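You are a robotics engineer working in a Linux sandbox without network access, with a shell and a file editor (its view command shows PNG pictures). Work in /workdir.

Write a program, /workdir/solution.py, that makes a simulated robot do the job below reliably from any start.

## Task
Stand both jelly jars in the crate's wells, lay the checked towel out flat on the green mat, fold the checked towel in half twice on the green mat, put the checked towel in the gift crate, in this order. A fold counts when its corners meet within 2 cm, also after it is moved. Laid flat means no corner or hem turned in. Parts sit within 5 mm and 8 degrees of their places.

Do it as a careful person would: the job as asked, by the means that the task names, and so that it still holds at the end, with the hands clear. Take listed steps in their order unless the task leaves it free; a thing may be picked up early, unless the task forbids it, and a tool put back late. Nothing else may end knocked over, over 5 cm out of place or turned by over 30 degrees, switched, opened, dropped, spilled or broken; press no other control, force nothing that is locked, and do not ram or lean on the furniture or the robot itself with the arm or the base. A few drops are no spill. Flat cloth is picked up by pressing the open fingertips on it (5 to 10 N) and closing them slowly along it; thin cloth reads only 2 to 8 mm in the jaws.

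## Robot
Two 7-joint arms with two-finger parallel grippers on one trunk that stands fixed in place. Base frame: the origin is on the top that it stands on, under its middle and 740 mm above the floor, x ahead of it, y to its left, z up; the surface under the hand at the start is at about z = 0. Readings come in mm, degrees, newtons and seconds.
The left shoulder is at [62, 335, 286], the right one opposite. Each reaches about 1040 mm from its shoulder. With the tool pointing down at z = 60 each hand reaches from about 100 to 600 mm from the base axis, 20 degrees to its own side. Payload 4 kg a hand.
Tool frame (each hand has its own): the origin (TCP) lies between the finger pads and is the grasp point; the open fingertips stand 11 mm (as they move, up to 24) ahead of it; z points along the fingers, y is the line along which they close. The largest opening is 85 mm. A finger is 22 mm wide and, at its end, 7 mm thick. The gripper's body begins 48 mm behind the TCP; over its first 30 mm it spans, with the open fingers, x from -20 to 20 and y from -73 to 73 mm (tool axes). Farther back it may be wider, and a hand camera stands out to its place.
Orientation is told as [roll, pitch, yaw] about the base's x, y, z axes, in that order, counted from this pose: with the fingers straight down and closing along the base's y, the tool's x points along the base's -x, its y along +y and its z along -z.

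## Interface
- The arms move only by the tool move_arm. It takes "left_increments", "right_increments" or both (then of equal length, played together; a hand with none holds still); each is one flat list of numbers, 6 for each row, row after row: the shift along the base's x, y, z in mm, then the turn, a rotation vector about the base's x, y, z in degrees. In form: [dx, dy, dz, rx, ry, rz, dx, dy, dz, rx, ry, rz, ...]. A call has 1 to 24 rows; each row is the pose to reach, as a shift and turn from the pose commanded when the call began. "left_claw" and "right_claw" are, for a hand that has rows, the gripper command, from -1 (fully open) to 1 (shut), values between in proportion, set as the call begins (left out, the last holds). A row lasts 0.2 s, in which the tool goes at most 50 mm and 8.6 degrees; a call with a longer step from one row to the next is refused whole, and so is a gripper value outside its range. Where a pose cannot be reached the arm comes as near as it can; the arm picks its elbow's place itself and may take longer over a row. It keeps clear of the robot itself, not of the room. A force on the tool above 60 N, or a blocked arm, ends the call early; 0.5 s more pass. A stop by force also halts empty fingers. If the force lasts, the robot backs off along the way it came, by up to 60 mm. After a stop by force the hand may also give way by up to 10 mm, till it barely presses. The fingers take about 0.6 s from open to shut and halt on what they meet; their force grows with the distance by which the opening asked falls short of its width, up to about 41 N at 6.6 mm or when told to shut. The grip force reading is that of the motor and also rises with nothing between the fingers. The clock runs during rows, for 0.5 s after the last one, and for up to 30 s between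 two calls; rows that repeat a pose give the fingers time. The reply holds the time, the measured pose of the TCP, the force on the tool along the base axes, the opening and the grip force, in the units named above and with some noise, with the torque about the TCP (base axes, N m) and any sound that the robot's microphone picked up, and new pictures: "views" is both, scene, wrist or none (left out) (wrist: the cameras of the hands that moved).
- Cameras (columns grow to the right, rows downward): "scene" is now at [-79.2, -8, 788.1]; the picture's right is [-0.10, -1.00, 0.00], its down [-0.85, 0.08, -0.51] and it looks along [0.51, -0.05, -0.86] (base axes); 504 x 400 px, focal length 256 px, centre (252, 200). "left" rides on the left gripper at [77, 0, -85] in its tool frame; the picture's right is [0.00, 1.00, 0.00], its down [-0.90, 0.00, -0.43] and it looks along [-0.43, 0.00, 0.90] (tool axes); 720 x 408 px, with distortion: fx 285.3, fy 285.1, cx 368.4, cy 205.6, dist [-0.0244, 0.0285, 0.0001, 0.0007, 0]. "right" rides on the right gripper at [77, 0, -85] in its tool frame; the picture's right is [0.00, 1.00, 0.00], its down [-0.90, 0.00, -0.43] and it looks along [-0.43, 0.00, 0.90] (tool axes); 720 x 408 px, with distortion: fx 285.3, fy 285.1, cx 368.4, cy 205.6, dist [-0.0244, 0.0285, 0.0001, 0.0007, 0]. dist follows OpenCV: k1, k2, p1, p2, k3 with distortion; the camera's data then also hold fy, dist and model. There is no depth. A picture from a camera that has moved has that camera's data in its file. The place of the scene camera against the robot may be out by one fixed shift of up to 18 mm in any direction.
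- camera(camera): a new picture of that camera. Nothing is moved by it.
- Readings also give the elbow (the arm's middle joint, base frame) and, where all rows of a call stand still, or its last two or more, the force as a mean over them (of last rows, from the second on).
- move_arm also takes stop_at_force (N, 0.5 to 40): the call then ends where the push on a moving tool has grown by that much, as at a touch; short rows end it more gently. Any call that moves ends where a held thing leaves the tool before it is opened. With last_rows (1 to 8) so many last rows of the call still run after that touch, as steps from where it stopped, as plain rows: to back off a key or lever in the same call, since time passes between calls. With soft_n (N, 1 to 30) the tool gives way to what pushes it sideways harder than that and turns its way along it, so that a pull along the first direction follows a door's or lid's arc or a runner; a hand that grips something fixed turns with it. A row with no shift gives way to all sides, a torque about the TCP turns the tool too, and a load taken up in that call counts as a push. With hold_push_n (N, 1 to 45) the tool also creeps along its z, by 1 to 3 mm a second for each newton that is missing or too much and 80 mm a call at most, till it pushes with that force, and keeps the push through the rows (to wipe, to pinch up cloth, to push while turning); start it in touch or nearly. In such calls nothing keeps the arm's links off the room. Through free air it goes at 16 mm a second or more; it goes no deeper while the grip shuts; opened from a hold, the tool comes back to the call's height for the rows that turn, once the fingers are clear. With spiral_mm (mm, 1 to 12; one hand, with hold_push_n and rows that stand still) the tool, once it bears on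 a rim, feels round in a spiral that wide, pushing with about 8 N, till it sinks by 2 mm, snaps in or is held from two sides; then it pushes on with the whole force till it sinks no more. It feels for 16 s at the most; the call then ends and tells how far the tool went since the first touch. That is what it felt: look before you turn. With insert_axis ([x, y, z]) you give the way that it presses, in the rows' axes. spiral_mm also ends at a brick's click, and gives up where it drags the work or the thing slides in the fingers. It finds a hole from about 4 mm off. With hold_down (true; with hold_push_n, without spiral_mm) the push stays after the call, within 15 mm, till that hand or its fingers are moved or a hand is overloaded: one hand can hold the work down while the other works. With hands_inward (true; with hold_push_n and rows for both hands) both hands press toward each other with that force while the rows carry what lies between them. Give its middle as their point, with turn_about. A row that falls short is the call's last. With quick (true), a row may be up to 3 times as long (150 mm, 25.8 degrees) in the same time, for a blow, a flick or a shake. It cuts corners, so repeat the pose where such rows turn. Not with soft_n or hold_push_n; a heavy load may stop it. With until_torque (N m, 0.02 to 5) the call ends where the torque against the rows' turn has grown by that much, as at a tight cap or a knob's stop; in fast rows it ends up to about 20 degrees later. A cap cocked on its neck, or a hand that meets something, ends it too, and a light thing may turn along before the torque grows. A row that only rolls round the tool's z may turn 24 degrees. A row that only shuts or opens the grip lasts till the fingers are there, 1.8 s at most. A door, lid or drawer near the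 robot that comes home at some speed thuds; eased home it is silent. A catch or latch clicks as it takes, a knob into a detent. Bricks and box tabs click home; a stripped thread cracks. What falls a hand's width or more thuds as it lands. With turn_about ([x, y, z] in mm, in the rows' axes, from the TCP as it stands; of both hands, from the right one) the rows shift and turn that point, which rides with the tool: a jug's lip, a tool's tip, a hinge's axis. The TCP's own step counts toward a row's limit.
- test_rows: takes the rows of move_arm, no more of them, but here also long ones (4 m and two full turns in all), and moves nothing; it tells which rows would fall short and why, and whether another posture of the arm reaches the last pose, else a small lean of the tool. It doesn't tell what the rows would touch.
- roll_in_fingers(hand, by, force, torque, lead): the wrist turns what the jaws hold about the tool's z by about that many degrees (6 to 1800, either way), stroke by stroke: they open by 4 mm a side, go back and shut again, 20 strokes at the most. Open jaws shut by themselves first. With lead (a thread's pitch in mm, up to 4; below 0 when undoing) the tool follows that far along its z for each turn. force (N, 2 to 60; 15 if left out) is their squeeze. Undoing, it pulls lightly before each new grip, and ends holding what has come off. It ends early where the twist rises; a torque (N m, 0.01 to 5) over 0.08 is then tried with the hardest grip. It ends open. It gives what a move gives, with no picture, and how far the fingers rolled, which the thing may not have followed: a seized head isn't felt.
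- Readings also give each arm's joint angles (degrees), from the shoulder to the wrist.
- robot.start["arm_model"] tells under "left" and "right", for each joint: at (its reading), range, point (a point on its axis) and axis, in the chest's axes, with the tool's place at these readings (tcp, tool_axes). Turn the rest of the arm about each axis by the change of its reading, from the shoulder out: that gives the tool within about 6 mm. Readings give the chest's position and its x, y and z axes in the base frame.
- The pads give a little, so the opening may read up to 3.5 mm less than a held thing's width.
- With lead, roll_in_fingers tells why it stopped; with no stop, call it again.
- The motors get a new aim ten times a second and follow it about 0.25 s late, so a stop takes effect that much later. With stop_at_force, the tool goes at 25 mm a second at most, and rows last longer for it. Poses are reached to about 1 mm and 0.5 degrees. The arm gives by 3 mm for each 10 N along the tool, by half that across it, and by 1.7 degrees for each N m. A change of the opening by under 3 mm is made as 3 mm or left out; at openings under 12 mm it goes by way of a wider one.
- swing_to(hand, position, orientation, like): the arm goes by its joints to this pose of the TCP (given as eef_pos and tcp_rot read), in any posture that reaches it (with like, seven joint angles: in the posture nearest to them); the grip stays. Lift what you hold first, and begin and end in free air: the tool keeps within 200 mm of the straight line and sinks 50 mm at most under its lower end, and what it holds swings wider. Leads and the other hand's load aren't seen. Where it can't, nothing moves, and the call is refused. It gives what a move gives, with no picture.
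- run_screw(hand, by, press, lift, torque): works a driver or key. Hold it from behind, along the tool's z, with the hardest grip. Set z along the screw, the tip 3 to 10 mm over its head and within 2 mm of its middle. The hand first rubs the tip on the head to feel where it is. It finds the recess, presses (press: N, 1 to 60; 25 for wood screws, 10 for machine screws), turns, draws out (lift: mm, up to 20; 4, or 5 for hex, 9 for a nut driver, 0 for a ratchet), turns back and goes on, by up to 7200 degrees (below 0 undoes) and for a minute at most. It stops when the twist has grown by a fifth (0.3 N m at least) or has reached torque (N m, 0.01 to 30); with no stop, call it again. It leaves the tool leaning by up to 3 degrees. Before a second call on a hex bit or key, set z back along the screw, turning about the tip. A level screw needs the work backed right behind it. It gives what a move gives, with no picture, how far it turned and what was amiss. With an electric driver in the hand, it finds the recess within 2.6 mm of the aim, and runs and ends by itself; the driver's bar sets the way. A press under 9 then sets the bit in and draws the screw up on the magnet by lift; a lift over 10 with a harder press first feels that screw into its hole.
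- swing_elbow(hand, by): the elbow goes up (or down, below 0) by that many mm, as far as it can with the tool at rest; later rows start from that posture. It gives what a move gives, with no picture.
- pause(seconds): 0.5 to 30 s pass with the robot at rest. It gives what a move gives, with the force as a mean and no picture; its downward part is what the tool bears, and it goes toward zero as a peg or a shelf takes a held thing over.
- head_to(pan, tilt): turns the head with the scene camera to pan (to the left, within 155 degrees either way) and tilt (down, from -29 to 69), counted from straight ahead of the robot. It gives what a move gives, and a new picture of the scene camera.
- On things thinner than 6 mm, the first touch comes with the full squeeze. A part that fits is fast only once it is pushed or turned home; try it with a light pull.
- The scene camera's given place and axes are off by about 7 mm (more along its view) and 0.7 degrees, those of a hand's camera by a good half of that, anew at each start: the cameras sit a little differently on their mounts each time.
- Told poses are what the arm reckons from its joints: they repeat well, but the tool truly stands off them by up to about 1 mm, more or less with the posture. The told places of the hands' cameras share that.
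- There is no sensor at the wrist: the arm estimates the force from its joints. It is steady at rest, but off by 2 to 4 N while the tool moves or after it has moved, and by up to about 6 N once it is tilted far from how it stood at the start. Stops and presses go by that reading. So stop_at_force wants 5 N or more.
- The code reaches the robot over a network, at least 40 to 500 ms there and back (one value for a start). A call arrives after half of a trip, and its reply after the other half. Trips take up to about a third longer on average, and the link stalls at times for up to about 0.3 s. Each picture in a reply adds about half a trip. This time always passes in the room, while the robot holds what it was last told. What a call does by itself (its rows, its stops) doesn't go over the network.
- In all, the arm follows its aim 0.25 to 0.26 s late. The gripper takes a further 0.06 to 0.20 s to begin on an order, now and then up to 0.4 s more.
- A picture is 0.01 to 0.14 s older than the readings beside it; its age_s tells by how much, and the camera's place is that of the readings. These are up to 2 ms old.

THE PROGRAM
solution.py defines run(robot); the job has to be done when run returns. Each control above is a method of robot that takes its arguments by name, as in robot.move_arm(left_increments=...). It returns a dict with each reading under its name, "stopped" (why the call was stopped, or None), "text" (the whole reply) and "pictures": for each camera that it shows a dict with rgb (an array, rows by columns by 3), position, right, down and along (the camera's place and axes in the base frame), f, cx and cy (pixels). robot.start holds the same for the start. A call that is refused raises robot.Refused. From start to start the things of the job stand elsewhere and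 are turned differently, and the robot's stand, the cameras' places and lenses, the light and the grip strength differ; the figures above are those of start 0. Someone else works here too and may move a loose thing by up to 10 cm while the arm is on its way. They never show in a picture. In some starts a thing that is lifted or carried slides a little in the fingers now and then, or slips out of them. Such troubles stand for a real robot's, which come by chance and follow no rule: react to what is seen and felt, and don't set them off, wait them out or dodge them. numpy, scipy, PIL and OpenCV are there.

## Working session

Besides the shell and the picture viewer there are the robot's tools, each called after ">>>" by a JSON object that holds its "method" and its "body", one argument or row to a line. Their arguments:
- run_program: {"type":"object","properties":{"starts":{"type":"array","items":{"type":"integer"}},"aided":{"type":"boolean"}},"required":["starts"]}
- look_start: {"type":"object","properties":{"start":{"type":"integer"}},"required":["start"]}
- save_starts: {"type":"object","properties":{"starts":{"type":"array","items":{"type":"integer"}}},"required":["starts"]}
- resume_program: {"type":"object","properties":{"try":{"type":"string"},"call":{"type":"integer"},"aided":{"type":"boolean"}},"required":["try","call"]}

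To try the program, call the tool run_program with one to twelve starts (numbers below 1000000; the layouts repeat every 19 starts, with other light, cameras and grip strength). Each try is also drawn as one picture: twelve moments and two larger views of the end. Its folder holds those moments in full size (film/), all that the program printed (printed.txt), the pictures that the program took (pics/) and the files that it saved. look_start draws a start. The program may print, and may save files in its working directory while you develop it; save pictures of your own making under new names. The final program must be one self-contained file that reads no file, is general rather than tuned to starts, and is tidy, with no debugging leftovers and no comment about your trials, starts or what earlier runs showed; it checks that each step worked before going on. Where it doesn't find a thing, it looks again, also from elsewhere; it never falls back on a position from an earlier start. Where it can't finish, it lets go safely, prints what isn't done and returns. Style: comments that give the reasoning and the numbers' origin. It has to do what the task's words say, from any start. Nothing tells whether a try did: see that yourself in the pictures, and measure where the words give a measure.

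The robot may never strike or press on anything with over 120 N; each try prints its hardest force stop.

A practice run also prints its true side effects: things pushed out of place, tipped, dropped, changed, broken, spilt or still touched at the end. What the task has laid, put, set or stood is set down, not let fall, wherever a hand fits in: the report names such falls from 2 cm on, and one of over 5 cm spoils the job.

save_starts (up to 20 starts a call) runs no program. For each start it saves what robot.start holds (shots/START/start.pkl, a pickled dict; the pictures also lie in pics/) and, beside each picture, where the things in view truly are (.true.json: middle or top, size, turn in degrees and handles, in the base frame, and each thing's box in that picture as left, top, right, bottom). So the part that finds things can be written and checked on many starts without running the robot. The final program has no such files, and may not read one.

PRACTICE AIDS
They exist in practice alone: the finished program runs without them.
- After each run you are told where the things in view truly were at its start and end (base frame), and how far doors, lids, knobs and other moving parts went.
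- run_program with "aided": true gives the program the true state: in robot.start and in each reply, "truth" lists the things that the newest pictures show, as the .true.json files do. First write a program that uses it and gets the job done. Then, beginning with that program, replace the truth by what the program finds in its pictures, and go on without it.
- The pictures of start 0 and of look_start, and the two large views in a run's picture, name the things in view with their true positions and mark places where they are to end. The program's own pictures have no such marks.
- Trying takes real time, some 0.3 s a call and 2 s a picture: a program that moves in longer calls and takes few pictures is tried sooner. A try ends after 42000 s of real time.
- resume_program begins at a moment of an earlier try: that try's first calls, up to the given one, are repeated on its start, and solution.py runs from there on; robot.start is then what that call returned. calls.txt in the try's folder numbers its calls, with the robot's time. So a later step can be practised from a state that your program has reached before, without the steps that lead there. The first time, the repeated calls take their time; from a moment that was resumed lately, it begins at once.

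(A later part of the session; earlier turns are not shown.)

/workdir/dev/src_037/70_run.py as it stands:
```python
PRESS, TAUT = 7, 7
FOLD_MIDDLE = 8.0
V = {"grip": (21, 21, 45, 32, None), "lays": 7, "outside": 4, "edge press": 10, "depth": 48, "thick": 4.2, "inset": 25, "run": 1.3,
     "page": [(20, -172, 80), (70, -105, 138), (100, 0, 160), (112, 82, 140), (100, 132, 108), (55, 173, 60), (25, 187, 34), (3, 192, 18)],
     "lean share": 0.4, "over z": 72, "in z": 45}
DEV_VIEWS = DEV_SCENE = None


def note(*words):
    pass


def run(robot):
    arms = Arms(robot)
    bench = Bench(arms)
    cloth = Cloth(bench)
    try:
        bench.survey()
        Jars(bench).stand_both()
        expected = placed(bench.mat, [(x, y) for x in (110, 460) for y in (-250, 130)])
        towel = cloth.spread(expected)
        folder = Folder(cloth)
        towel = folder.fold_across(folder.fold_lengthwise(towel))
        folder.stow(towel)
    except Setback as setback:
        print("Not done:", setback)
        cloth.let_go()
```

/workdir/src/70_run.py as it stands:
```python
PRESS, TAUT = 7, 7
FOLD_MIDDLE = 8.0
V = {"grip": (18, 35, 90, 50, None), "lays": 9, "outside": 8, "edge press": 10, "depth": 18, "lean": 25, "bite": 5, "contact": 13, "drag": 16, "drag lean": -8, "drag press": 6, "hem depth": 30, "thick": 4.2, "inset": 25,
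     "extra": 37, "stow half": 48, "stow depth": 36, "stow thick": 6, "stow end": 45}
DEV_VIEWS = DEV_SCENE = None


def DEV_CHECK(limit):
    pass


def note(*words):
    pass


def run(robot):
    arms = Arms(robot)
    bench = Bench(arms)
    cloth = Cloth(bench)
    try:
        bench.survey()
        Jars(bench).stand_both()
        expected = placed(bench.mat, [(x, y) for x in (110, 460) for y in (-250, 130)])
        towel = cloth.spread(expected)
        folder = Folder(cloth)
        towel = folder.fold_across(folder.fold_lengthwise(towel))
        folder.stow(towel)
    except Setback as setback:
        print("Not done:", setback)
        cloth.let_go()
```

View /workdir/view/m.png

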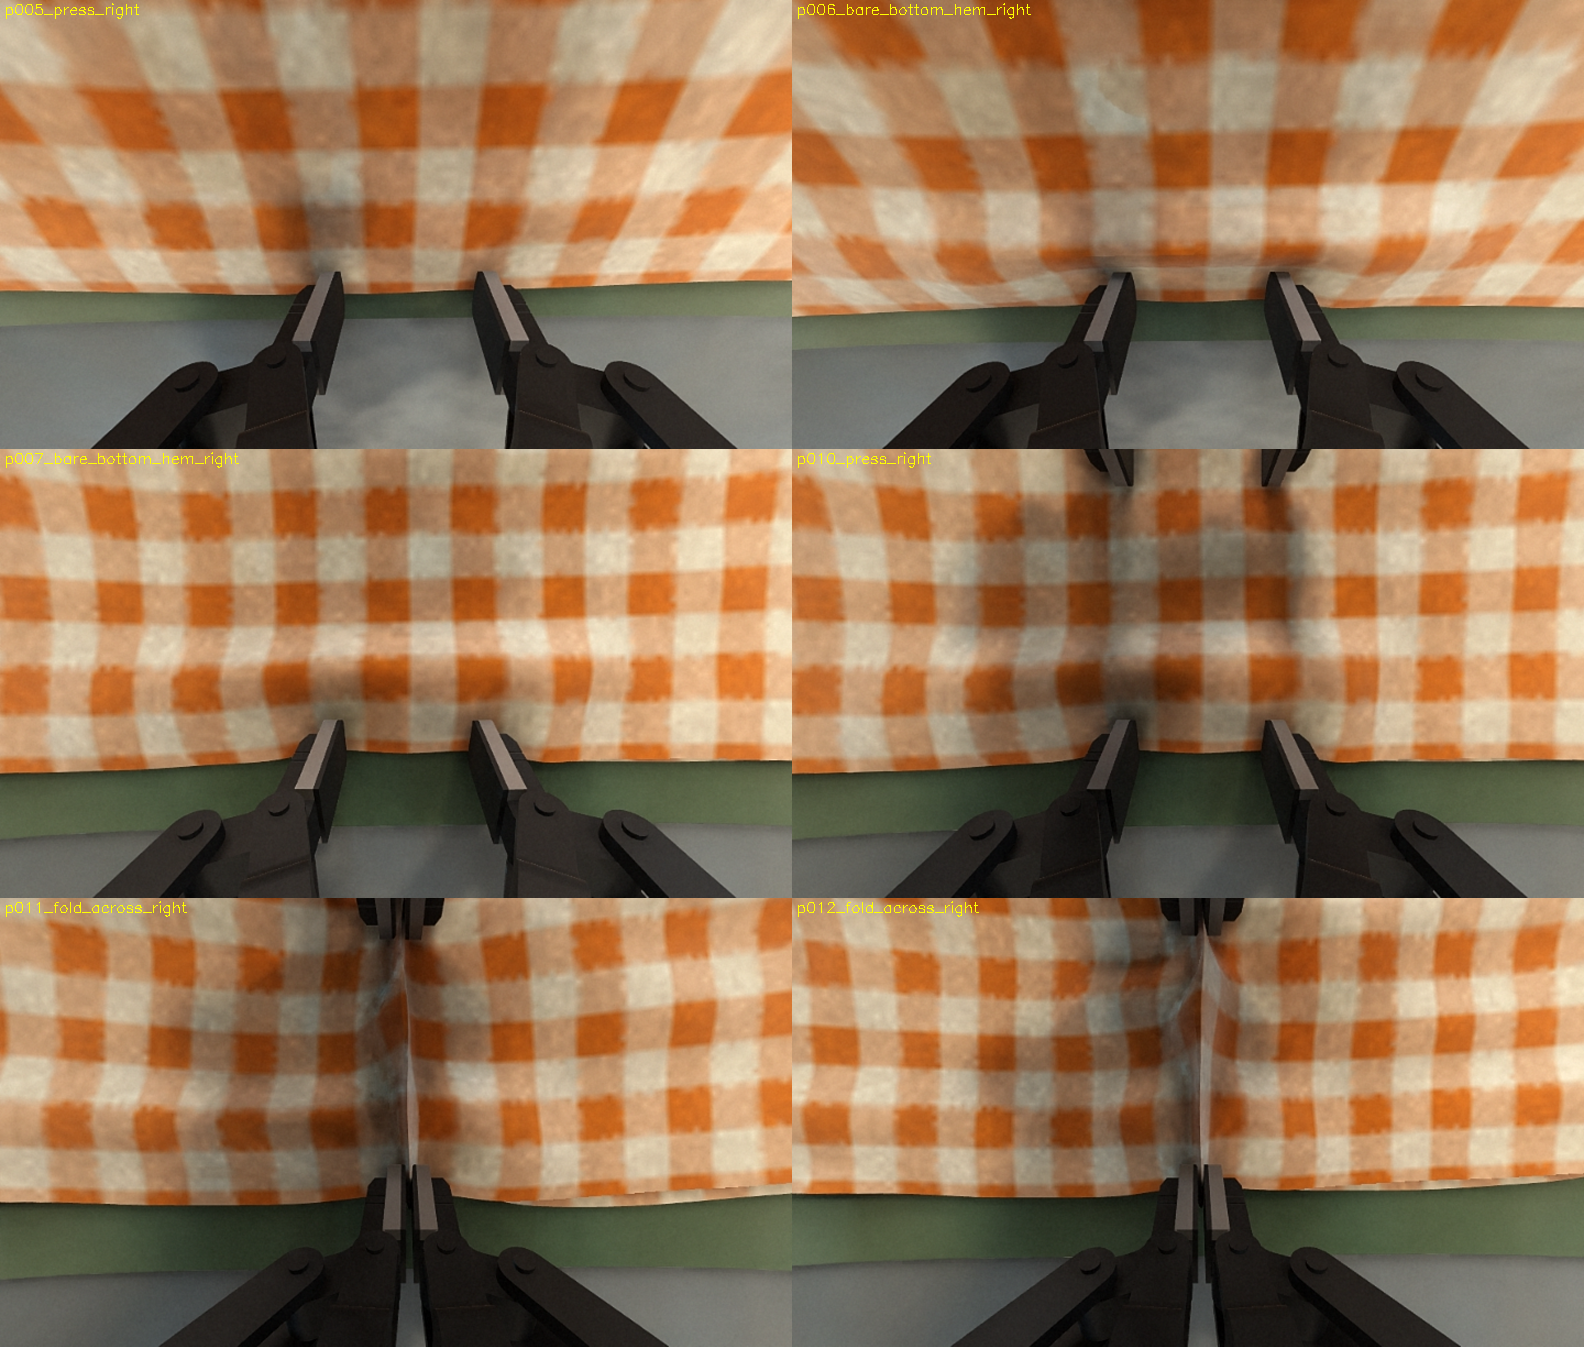

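```bash
cd /workdir; ls dev dev/src_037; cat dev/src_037/65_fold.py; grep -n "^V\b" -A4 dev/src_037/70_run.py; cat dev/b2.py
```

```text
dev:
b1.py
b2.py
build.sh
cl.py
draw.py
e1.py
e2.py
e3.py
e4.py
folds.py
hook.py
kin.py
lays.py
lg.py
m4.py
mock.py
mock2.py
mont.py
old_towel.py
ov.py
ov2.py
s5.py
s6.py
s7.py
s8.py
s9.py
s_tmp.py
seq.py
show.sh
src_031
src_037
src_old
tcal.py
tcal2.py
tedge.py
tlid.py
tm.py
trank.py
tseat.py
tseg.py
tstripe.py
ttow.py
vl.py
x10.py
x11.py
x12.py
x13.py
x8.py
x9.py
xlib.py
y1.py
y1b.py
y2.py
y3.py
ylib.py
z1.py
z2.py
zoom.py

dev/src_037:
00_head.py
10_view.py
15_kinds.py
20_towel.py
30_arms.py
40_bench.py
50_jars.py
60_cloth.py
65_fold.py
70_run.py
# ---------------------------------------------------------------- folding and stowing

def carried(poses, middle, turn, z):
    """The hands' poses, moved to a new middle and turned as one rigid pair."""
    start, pivot = middle_of(poses), np.r_[0, 0, turn]
    return {hand: hand_pose(middle + placed(pivot, pose[:2] - start), z, pose[3] + turn, placed(pivot, pose[4:]))
            for hand, pose in poses.items()}


def middle_of(poses):
    return np.mean([pose[:2] for pose in poses.values()], 0)


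def joined(*stations):
    """Paths through stations, each of which gives a pose or a path for each hand."""
    return {hand: [pose for station in stations for pose in np.reshape(station[hand], (-1, 6))]
            for hand in stations[0]}


def level_pair(points, z, yaws):
    poses = {hand: level_pose(hand, points[hand], z, yaws[hand]) for hand in HANDS}
    if any(pose is None for pose in poses.values()):
        raise Setback("the towel is out of reach")
    return poses


class CreaseGrip:
    """Both hands astride the long crease of the folded towel. A pinch from above takes the
    top layer alone; a finger that comes along the mat from outside pushes up all layers."""

    def __init__(self, towel):
        right, _, _, left = towel.quad()
        along = unit(right - left)
        self.inward = left_of(along)
        self.opening = V["depth"] + V["outside"]
        points = {"left": towel.inside_edge(left + 25 * along, self.inward, V["depth"]),
                  "right": towel.inside_edge(right - 25 * along, self.inward, V["depth"])}
        self.held = level_pair(points, 0, {"left": bearing(along) + 360, "right": bearing(along)})

    def poses(self, closed, z=0):
        """The poses with the fingers closed by this share. The inner finger stays where it is,
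        on the cloth, and the hand tilts to keep the outer one lower by the cloth's thickness."""
        width = self.opening * (1 - closed)
        tilt = min(np.degrees(V["thick"] / (width + 7)), 1.8 * V["thick"])
        return {hand: hand_pose(pose[:2] - width / 2 * self.inward, z, pose[3], pose[4:] - tilt * self.inward)
                for hand, pose in self.held.items()}


class Folder:
    def __init__(self, cloth):
        self.cloth, self.bench, self.arms = cloth, cloth.bench, cloth.arms

    def check_reach(self, poses, *stations):
        if not self.arms.can_follow(joined(self.arms.over(poses), *stations)):
            raise Setback("the arms cannot follow the fold")

    def follow(self, stations, step):
        self.arms.move(joined(*stations), step=step, views=DEV_VIEWS)
        if not self.cloth.holds(stations[0]):
            raise Setback("the towel slipped from the fingers")

    def release(self, hands, way):
        """Open, with room on the side to which the standing crease falls, and rise."""
        arms = self.arms
        arms.move({hand: [shifted(arms.pose(hand), 8 * way)] for hand in hands}, dict.fromkeys(hands, 36), rest=1)
        arms.move({hand: [shifted(arms.pose(hand), z=TRAVEL)] for hand in hands}, step=25, views=DEV_VIEWS)

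    def fold_lengthwise(self, towel):
        arms, mat = self.arms, self.bench.mat
        near_right, far_right, far_left, near_left = towel.quad()
        points = {"left": towel.halfway(far_left, near_left, V["inset"]), "right": towel.halfway(near_right, far_right, V["inset"])}
        across = bearing(points["left"] - points["right"])
        poses = level_pair(points, 0, {"left": across, "right": across - 360})
        half = dist(*points.values()) / 2
        ends = level_pair({hand: placed(mat, CREASE + (19, SIDE[hand] * half)) for hand in HANDS}, 14,
                          {"left": mat[2] + 90, "right": mat[2] - 270})
        out, drop = heading(mat[2]), TOWEL_SHORT / 2 - 25
        def before_end(back, z):
            return {hand: shifted(pose, back * out, z) for hand, pose in ends.items()}
        up = [{hand: shifted(pose, z=drop + 22) for hand, pose in poses.items()}, before_end(V["run"] * drop, drop + 22)]
        down = [before_end(0.86 * drop, 0.76 * drop), before_end(22, 34), ends]
        self.check_reach(poses, *up, *down)
        arms.move(arms.over({hand: shifted(pose, z=60) for hand, pose in poses.items()}), dict.fromkeys(HANDS, 51))
        arms.move({hand: [touching(pose, 6)] for hand, pose in poses.items()}, step=35)
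        arms.move(dict.fromkeys(HANDS, []), rest=3, hold_push_n=PRESS)
        arms.move(dict.fromkeys(HANDS, []), dict.fromkeys(HANDS, 0), rest=4, hold_push_n=PRESS)
        self.follow([{hand: shifted(arms.pose(hand), z=28) for hand in HANDS}], 15)
        self.follow(up, 30)
        self.follow(down, 24)
        self.release(["left"], -out)
        return half

    def fold_across(self, half):
        arms, mat = self.arms, self.bench.mat
        arms.move(arms.over({"left": self.bench.parked("left")}))
        path = []
        for x, y, z in V["page"]:
            out = np.array([x + 19, y * half / 192])
            azimuth = mat[2] + (bearing(out) if z > 20 else 90)
            rise = np.degrees(np.arctan2(z - 18, np.linalg.norm(out)))
            path.append({"right": hand_pose(placed(mat, CREASE + out), z, azimuth - 180, -V["lean share"] * rise * heading(azimuth))})
        self.follow(path[:4], 25)
        self.follow(path[4:], 25)
        self.release(["right"], -heading(mat[2]))
        return self.look()

    def look(self):
        corners = CREASE + [(x, y) for x in (-25, TOWEL_SHORT / 2 + 25) for y in (-30, TOWEL_LONG / 2 + 30)]
        towel = self.bench.look_at_towel(placed(self.bench.mat, corners), 10.0)
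        note("towel", towel)
        self.cloth.misfit(towel, (TOWEL_SHORT / 2, TOWEL_LONG / 2))
        return towel

    def straddle(self, grip):
        arms = self.arms
        arms.move(arms.over(grip.poses(0, 70)), dict.fromkeys(HANDS, grip.opening))
        arms.move({hand: [touching(pose, 6)] for hand, pose in grip.poses(0).items()}, step=35)
        arms.move(dict.fromkeys(HANDS, []), rest=3, hold_push_n=V["edge press"], views=DEV_VIEWS)
        for closed in (0.22, 0.45, 0.7, 1):
            arms.move({hand: [shifted(pose, z=arms.pose(hand)[2])] for hand, pose in grip.poses(closed).items()},
                      dict.fromkeys(HANDS, grip.opening * (1 - closed)), rest=1 + 2 * (closed == 1),
                      hold_push_n=V["edge press"], views=DEV_VIEWS if closed == 1 else None)
        self.follow([{hand: shifted(arms.pose(hand), -8 * grip.inward, 26) for hand in HANDS}], 15)

    def stow(self, towel):
        arms, bench = self.arms, self.bench
        grip = CreaseGrip(towel)
        poses, tail = grip.held, TOWEL_SHORT / 2 - V["depth"]
        turn = wrapped(bench.crate[2] - 90 - bearing(grip.inward))
        # The hem is drawn straight on, like a trailer's axle, round a pivot in line with it.
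        hem = middle_of(poses) + tail * grip.inward
        radius = local_to(bench.crate, hem)[0] - BAY_MIDDLE[0]
        pivot = hem + radius * left_of(grip.inward)
        curve = []
        for part in np.linspace(0.125, 1, 8):
            z = 30 + (V["over z"] - 30) * part
            lead = tail - 0.45 * (z - 15)
            hands = hem - lead * grip.inward
            curve.append(carried(poses, placed(np.r_[pivot, part * turn], hands - pivot), part * turn, z))
        def at(y, z): return carried(poses, placed(bench.crate, BAY_MIDDLE + (0, y)), turn, z)
        wall, end = -BAY_SIZE[1] / 2, TOWEL_SHORT / 4 - V["depth"] + 8
        curve = [pair for pair in curve if local_to(bench.crate, middle_of(pair))[1] < wall + 10]
        inside = [at(wall + 30, V["over z"]), at(wall + 70, V["in z"]), at(end - 15, 28), at(end, 22)]
        self.check_reach(grip.poses(0), *curve, *inside)
        self.straddle(grip)
        self.follow(curve[:2], 20)
        self.follow(curve[2:], 20)
        self.follow(inside[:2], 18)
        self.follow(inside[2:], 18)
        self.release(HANDS, left_of(heading(bench.crate[2])))
        bench.look({"left": camera_pose(bench.crate[:2] + (60, 20), 340, 180, 15), "right": bench.parked("right")})


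CREASE = np.array([25.0, -40])

3:V = {"grip": (21, 21, 45, 32, None), "lays": 7, "outside": 4, "edge press": 10, "depth": 48, "thick": 4.2, "inset": 25, "run": 1.3,
4-     "page": [(20, -172, 80), (70, -105, 138), (100, 0, 160), (112, 82, 140), (100, 132, 108), (55, 173, 60), (25, 187, 34), (3, 192, 18)],
5-     "lean share": 0.4, "over z": 72, "in z": 45}
6-DEV_VIEWS = DEV_SCENE = None
7-
def setup(k):
    global DEV_VIEWS, DEV_SCENE
    DEV_VIEWS, DEV_SCENE = "wrist", "scene"
    V["lays"] = 9
    Jars.stand_both = lambda self: None
    V["grip"] = [(24, 35, 68, 50, None), (18, 35, 90, 50, None), (33, 33, 45, 50, None)][k % 3]
    if k in (0, 2, 4, 7, 10, 14): V["page"][-1] = (11, 192, 18); V["page"][-2] = (31, 187, 34)
    _S["sum"].append(f"k{k} g{k%3} page {V['page'][-1][0]}")
_stow = Folder.stow
def stow(self, towel):
    _stow(self, towel); c = np.array(_S["truth"]["checked towel"]["own_corners"], float); _S["sum"].append(f"END {dist(c[:, None], c).max():.0f}")
Folder.stow = stow
```

```bash
cd /workdir; python3 dev/folds.py runs/037_* 2>&1 | cut -c1-230 | head -80; cat dev/folds.py
```

```text
Traceback (most recent call last):
  File "/workdir/dev/folds.py", line 4, in <module>
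    L=open(f'/workdir/runs/{run}/log.txt').read().split('\n'); mat=None; order=None; last=''; print(run)
      ~~~~^^^^^^^^^^^^^^^^^^^^^^^^^^^^^^^^
FileNotFoundError: [Errno 2] No such file or directory: '/workdir/runs/runs/037_start0/log.txt'
import sys,re,numpy as np
# corners in the order near-right, far-right, far-left, near-left of the flat towel; relative to the mat's crease point
for run in sys.argv[1:]:
    L=open(f'/workdir/runs/{run}/log.txt').read().split('\n'); mat=None; order=None; last=''; print(run)
    for i,l in enumerate(L):
        if l.startswith('NOTE survey'): mat=np.array(re.findall(r'\] \[(.*?)\]',l)[0].split()[:2],float)
        m=re.match(r'(\d+) (\S+) t ',l)
        if m: last=m[1]+' '+m[2].split('.')[-1][:12]+' w'+'/'.join(re.findall(r' w(\S+)',l)); name=m[2]
        o=re.search(r'own (.*?\]\])',l)
        if not o: continue
        c=np.array(eval(o[1]),float)
        if l.startswith('TOWEL') and float(l.split()[3])>.9:
            d=c[:,:2]-c[:,:2].mean(0); order=np.argsort(np.arctan2(d[:,1],d[:,0])); flat=(c[order]-[*mat,0]).astype(int).tolist(); continue
        if order is None or not(re.search('fold|stow|straddle|release',name) or (l.startswith('TOWEL') and flat is None)): continue
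        if flat: print('  flat',str(flat).replace(' ','')); flat=None
        c=c[order]-[*mat,0]; D=np.linalg.norm(c[:,None]-c,axis=-1)
        print(f"  {'look' if l.startswith('TOWEL') else last:30s}",str(c.astype(int).tolist()).replace(' ',''),f'r{D[0,1]:.0f} l{D[2,3]:.0f} max{D.max():.0f}')
```

```bash
cd /workdir; python3 dev/folds.py $(ls runs | grep ^037) 031_start5 2>&1 | cut -c1-200 | head -130
```

```text
037_start0
037_start1
037_start10
  flat [[-116,-205,12],[175,-214,3],[177,219,3],[-118,213,9]]
  69 fold_lengthw w2.8/2.4       [[-95,-209,12],[151,-215,3],[156,218,3],[-95,221,6]] r247 l252 max502
  70 fold_lengthw w2.8/2.4       [[196,-251,16],[207,-257,14],[202,172,14],[189,174,17]] r13 l13 max432
  71 fold_lengthw w2.8/2.4       [[164,-257,3],[172,-257,10],[173,176,5],[170,175,3]] r11 l4 max434
  73 release w35.6               [[164,-257,3],[172,-257,10],[170,176,5],[167,175,3]] r11 l4 max434
  75 fold_across w2.4            [[195,63,17],[186,87,22],[170,176,5],[167,175,3]] r26 l4 max116
  76 fold_across w2.4            [[179,161,12],[167,179,6],[166,180,5],[166,176,3]] r22 l4 max24
  78 release w36.4               [[176,164,12],[164,182,6],[163,182,5],[163,179,3]] r22 l4 max23
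  look                           [[176,164,12],[164,182,6],[163,182,5],[163,179,3]] r22 l4 max23
  86 straddle w52.4/52.0         [[176,164,12],[163,182,6],[163,182,5],[163,179,3]] r23 l4 max23
  90 straddle w4.4/5.6           [[174,168,14],[165,183,6],[166,183,5],[162,181,3]] r19 l5 max21
  91 straddle w4.0/2.0           [[166,179,15],[163,192,6],[164,191,5],[163,186,3]] r16 l5 max16
  92 stow w4.0/2.0               [[139,181,15],[140,195,5],[140,195,4],[143,188,3]] r17 l8 max18
  93 stow w4.0/2.0               [[75,239,13],[88,249,5],[88,249,4],[85,239,3]] r18 l10 max19
  94 stow w4.0/2.0               [[84,278,52],[102,286,43],[103,286,42],[96,278,30]] r22 l16 max25
  95 stow w4.0/2.0               [[83,333,17],[101,339,8],[102,341,7],[97,330,6]] r21 l12 max23
  97 release w36.0/36.0          [[83,332,17],[101,338,8],[102,340,7],[96,329,6]] r21 l13 max23
  98 look w85.2/85.2             [[83,332,17],[101,338,8],[102,340,7],[96,329,6]] r21 l13 max23
037_start11
  flat [[-111,-207,3],[178,-201,3],[175,226,3],[-110,212,12]]
  103 fold_lengthw w2.3/2.3      [[-83,-211,3],[158,-191,3],[121,236,3],[-89,220,14]] r243 l212 max493
  104 fold_lengthw w2.3/2.3      [[202,-259,18],[224,-238,24],[198,183,72],[202,170,20]] r31 l54 max446
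  105 fold_lengthw w2.9/2.3      [[164,-259,10],[169,-241,6],[121,184,6],[157,171,3]] r19 l38 max446
  107 release w35.9              [[164,-259,10],[169,-241,6],[122,183,6],[157,171,3]] r19 l37 max445
  109 fold_across w2.3           [[229,73,32],[200,84,30],[122,183,6],[157,171,3]] r31 l37 max156
  110 fold_across w2.9           [[176,168,3],[145,129,7],[114,189,4],[158,173,3]] r50 l47 max68
  112 release w35.6              [[174,169,3],[145,129,7],[114,189,4],[158,173,3]] r50 l47 max68
  look                           [[174,169,3],[145,129,7],[114,189,4],[158,173,3]] r50 l47 max68
037_start14
037_start18
  flat [[-122,-208,7],[171,-214,3],[175,214,6],[-115,221,3]]
  90 fold_lengthw w3.0/2.2       [[-100,-211,7],[146,-217,3],[154,214,6],[-94,223,3]] r247 l249 max503
  91 fold_lengthw w3.0/2.2       [[204,-257,16],[213,-259,21],[208,171,20],[203,177,14]] r10 l10 max437
  92 fold_lengthw w3.0/2.2       [[170,-258,3],[170,-257,6],[168,173,9],[170,178,4]] r3 l7 max437
  94 release w35.5               [[170,-258,3],[170,-257,6],[166,173,9],[169,178,4]] r3 l8 max437
  96 fold_across w2.2            [[209,75,24],[171,93,28],[166,173,9],[169,178,4]] r42 l8 max112
  97 fold_across w2.2            [[172,173,12],[153,187,3],[165,178,6],[169,178,4]] r25 l4 max25
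  99 release w36.3               [[170,176,12],[150,189,3],[165,178,6],[169,178,5]] r25 l4 max25
  look                           [[170,176,12],[150,189,3],[165,178,6],[169,178,5]] r25 l4 max25
  107 straddle w53.3/54.0        [[170,176,12],[150,189,3],[165,178,6],[169,178,5]] r25 l4 max25
  111 straddle w4.8/12.6         [[172,183,12],[153,197,3],[170,187,6],[172,187,4]] r25 l3 max25
  112 straddle w4.1/11.5         [[169,185,12],[156,198,3],[173,187,7],[175,188,4]] r20 l4 max21
  113 stow w4.1/11.1             [[149,184,12],[142,200,3],[156,181,10],[159,181,5]] r20 l6 max26
  114 stow w4.1/2.2              [[84,239,11],[97,251,4],[87,230,10],[88,227,6]] r19 l5 max26
  115 stow w4.1/2.2              [[88,280,50],[102,289,43],[87,275,22],[88,279,13]] r18 l10 max37
  116 stow w4.1/2.2              [[84,330,15],[100,338,6],[87,319,13],[87,317,9]] r20 l4 max25
  118 release w35.9/36.3         [[79,334,15],[94,342,6],[80,323,14],[81,321,9]] r19 l5 max25
  119 look w85.1/85.1            [[79,334,15],[94,342,6],[80,323,14],[81,321,9]] r19 l5 max25
037_start2
037_start3
  flat [[-119,-205,8],[170,-212,7],[174,214,7],[-119,214,3]]
  72 fold_lengthw w2.5/2.8       [[-97,-209,8],[145,-215,3],[152,215,7],[-94,223,3]] r243 l247 max499
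  73 fold_lengthw w2.5/2.8       [[198,-256,18],[211,-259,18],[214,166,16],[208,174,17]] r13 l10 max433
  74 fold_lengthw w2.5/2.8       [[167,-257,3],[168,-258,7],[170,169,9],[166,177,6]] r4 l9 max435
  76 release w36.3               [[167,-257,3],[168,-258,7],[169,169,9],[165,177,6]] r4 l9 max435
  78 fold_across w2.8            [[211,66,21],[204,82,25],[169,169,9],[165,177,6]] r18 l9 max121
  79 fold_across w3.1            [[172,172,10],[157,188,4],[168,173,6],[165,177,3]] r23 l6 max23
  81 release w36.0               [[170,174,11],[155,189,4],[168,173,6],[165,177,3]] r22 l6 max22
  look                           [[170,174,11],[155,189,4],[168,173,6],[165,177,3]] r22 l6 max22
  89 straddle w52.7/53.6         [[170,174,11],[154,189,4],[168,173,6],[165,177,3]] r23 l6 max23
  93 straddle w11.5/10.8         [[167,177,12],[154,191,3],[169,175,7],[166,178,3]] r21 l6 max22
  94 straddle w9.3/9.9           [[153,184,12],[142,196,3],[160,179,10],[159,181,6]] r19 l5 max26
  95 stow w9.3/9.6               [[134,194,10],[126,211,3],[138,188,8],[138,191,3]] r20 l6 max26
  96 stow w8.7/3.1               [[88,254,12],[98,274,7],[88,248,8],[90,250,3]] r23 l6 max28
  97 stow w8.7/3.1               [[98,313,30],[112,317,9],[101,309,25],[102,308,23]] r26 l2 max26
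  98 stow w9.3/3.1               [[91,347,16],[106,359,6],[94,341,13],[95,340,7]] r22 l6 max23
  100 release w36.0/36.0         [[89,343,15],[106,354,7],[93,337,13],[94,336,7]] r22 l6 max22
  101 look w85.2/85.2            [[89,343,15],[106,354,7],[93,337,13],[94,336,7]] r22 l6 max22
037_start4
  flat [[-113,-205,10],[178,-209,4],[174,220,5],[-118,218,3]]
  105 fold_lengthw w2.9/2.3      [[-91,-211,10],[154,-210,4],[154,220,5],[-95,225,3]] r246 l250 max502
  106 fold_lengthw w2.9/2.3      [[188,-254,18],[195,-255,20],[205,173,14],[197,180,14]] r7 l11 max435
  107 fold_lengthw w2.9/2.3      [[168,-257,3],[169,-254,5],[172,173,6],[169,181,3]] r4 l9 max438
  109 release w36.0              [[168,-257,3],[169,-254,6],[171,173,6],[169,181,3]] r4 l9 max438
  111 fold_across w2.3           [[191,70,17],[182,88,24],[171,173,6],[169,181,3]] r21 l9 max114
  112 fold_across w2.3           [[182,149,11],[157,138,6],[171,174,6],[169,181,3]] r28 l8 max45
  114 release w36.4              [[182,148,11],[157,138,7],[171,174,6],[169,181,3]] r27 l8 max45
  look                           [[182,148,11],[157,138,7],[171,174,6],[169,181,3]] r27 l8 max45
  122 straddle w52.4/52.7        [[183,146,11],[158,138,6],[171,174,6],[169,181,3]] r27 l8 max44
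  126 straddle w12.8/3.6         [[187,144,11],[163,137,6],[177,173,6],[173,180,3]] r25 l9 max44
  127 straddle w12.1/2.3         [[184,141,13],[162,134,7],[182,162,6],[179,169,3]] r24 l8 max39
  128 stow w12.4/2.3             [[144,139,11],[120,144,6],[149,158,7],[149,164,3]] r25 l7 max35
  129 stow w12.4/2.3             [[50,217,10],[47,242,6],[65,220,6],[70,224,3]] r25 l7 max29
  130 stow w12.4/2.3             [[49,264,47],[62,288,47],[64,279,16],[66,282,13]] r27 l5 max42
  131 stow w12.4/2.3             [[50,317,15],[67,340,12],[65,314,9],[64,316,6]] r29 l4 max29
  133 release w36.4/36.4         [[54,321,14],[71,346,12],[70,320,9],[69,321,6]] r30 l3 max30
  134 look w85.1/85.1            [[54,321,14],[71,346,12],[70,320,9],[69,321,6]] r30 l3 max30
037_start5
037_start7
  flat [[-114,-206,4],[180,-212,3],[175,218,6],[-116,214,3]]
  69 fold_lengthw w2.4/2.4       [[-91,-212,4],[157,-212,3],[152,219,7],[-93,220,3]] r249 l246 max500
  70 fold_lengthw w2.4/2.4       [[200,-254,16],[206,-258,16],[211,173,19],[202,171,18]] r7 l9 max431
  71 fold_lengthw w2.4/2.4       [[162,-257,3],[170,-258,5],[170,173,10],[167,175,6]] r8 l5 max433
  73 release w36.5               [[162,-257,3],[170,-258,5],[168,173,10],[165,175,6]] r8 l5 max433
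  75 fold_across w2.4            [[201,69,19],[183,94,25],[168,173,10],[165,175,6]] r31 l5 max113
  76 fold_across w2.9            [[176,147,3],[164,179,5],[168,174,5],[165,175,3]] r34 l4 max34
  78 release w35.5               [[176,153,3],[162,180,7],[167,175,6],[165,175,4]] r31 l3 max31
  look                           [[176,153,3],[162,180,7],[167,175,6],[165,175,4]] r31 l3 max31
  86 straddle w53.3/52.1         [[176,153,3],[162,180,7],[167,175,7],[165,175,4]] r31 l4 max31
  90 straddle w7.2/5.3           [[178,166,3],[162,181,7],[168,176,6],[165,176,4]] r22 l4 max22
  91 straddle w4.3/2.9           [[164,174,4],[149,190,7],[156,185,6],[162,179,3]] r22 l9 max22
  92 stow w4.3/2.9               [[139,178,5],[132,199,7],[135,195,7],[141,185,3]] r22 l12 max22
  93 stow w4.1/2.9               [[75,238,5],[92,253,11],[91,251,9],[86,242,3]] r23 l12 max23
  94 stow w4.1/2.9               [[79,286,46],[100,301,50],[101,302,49],[94,287,44]] r26 l17 max27
  95 stow w4.3/2.9               [[78,332,7],[101,347,10],[102,349,9],[96,335,6]] r28 l16 max29
  97 release w36.0/35.5          [[75,332,8],[98,346,10],[100,348,10],[93,334,6]] r27 l16 max30
  98 look w85.2/85.2             [[75,332,8],[98,346,10],[100,348,10],[93,334,6]] r27 l16 max30
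037_start9
031_start5
Traceback (most recent call last):
  File "/workdir/dev/folds.py", line 13, in <module>
    d=c[:,:2]-c[:,:2].mean(0); order=np.argsort(np.arctan2(d[:,1],d[:,0])); flat=(c[order]-[*mat,0]).astype(int).tolist(); continue
                                                                                           ^^^^^^^^
TypeError: Value after * must be an iterable, not NoneType
```

```bash
cd /workdir; ls -la --time-style=full-iso dev/*.py | awk '{print $7,$9,$5}' | cut -c1-8,19- | sort | tail -32 | column -c 200; ls runs | tr '\n' ' '; for r in 014 015 016 017 018 019 020 021 022 023 024 025 026; do d=$(ls -d runs/${r}_* | head -1); echo "== $d: $(head -c 300 $d/printed.txt | tr '\n' ' ')"; done
```

```text
002_start0 003_start0 003_start7 004_start1 004_start14 004_start16 004_start2 004_start6 004_start8 005_start0 005_start1 005_start10 005_start11 005_start14 005_start15 005_start3 005_start4 005_start5 005_start6 005_start7 005_start9 006_start0 006_start1 006_start10 006_start11 006_start14 006_start15 006_start3 006_start4 006_start5 006_start6 006_start7 006_start9 007_start5 008_start5 009_start5 010_start5 011_start5 012_start5 013_start5 014_start5 015_start5 016_start5 017_start5 018_start0 019_start5 020_start5 021_start5 022_start5 023_start5 024_start5 025_start5 026_start5 027_start5 028_start5 029_start5 030_start5 031_start5 032_start5 033_start5 034_start5 035_start0 035_start1 035_start10 035_start11 035_start14 035_start16 035_start2 035_start3 035_start4 035_start6 035_start7 035_start8 036_start0 036_start1 036_start10 036_start11 036_start14 036_start18 036_start2 036_start3 036_start4 036_start5 036_start7 036_start9 037_start0 037_start1 037_start10 037_start11 037_start14 037_start18 037_start2 037_start3 037_start4 037_start5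 037_start7 037_start9 038_start7 039_start7 040_start7 041_start7 == runs/014_start5: 0.48 | 0.24[18,114,108,11] | 0.36[32,23,24,22] | sim 346s wall 462s 
== runs/015_start5: 0.97 | 0.51[9,11,290,294] | Not done: fold 2 out of reach | sim 302s wall 289s 
== runs/016_start5: 0.51 | 0.28[10,28,85,100] | Not done: the right hand fell short | sim 362s wall 476s 
== runs/017_start5: 0.51 | Not done: fold 2 out of reach | sim 302s wall 7s 
== runs/018_start0:    every row is in reach 200 [ 439. -100.  161.  200.] [ 62.  43.  26.  69. -18.  72. -56.]    every row is in reach 240 [440. -99. 159. 240.] [ 65.  44.  34.  70. -24.  73. -92.]    every row is in reach 270 [ 440. -100.  161.  270.] [  69.   46.   42.   70.  -30.   75. -118.]    every row is in re
== runs/019_start5: 0.51 | Not done: one layer only | sim 328s wall 305s 
== runs/020_start5: 0.51 | 0.23[36,8,14,23] | 0.27[55,8,18,30] | Not done: stopped in row 2 (left hand): the held thing left the tool; the commanded pose is now the measured o | sim 376s wall 730s 
== runs/021_start5: 0.97 | 0.25[42,17,289,287] | 0.26 | Not done: the right hand fell short | sim 330s wall 351s 
== runs/022_start5: 0.51 | Not done: stopped in row 5 (left hand): the held thing left the tool; the commanded pose is now the measured o | sim 381s wall 712s 
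== runs/023_start5: 0.97 | 0.51[16,11,292,286] | 0.29 | 0.50 | sim 374s wall 953s 
== runs/024_start5: 0.51 | 0.27 | 0.49 | sim 388s wall 541s 
== runs/025_start5: 0.97 | 0.50[10,11,288,293] | Not done: stopped in row 2 (left hand): the force on the tool passed its limit at 76 N (the readings are from  | sim 312s wall 271s 
== runs/026_start5: 0.97 | 0.50[9,11,288,293] | 0.26[27,16,6,43] | 0.31 | 0.53 | sim 394s wall 1087s bash: column: command not found
```

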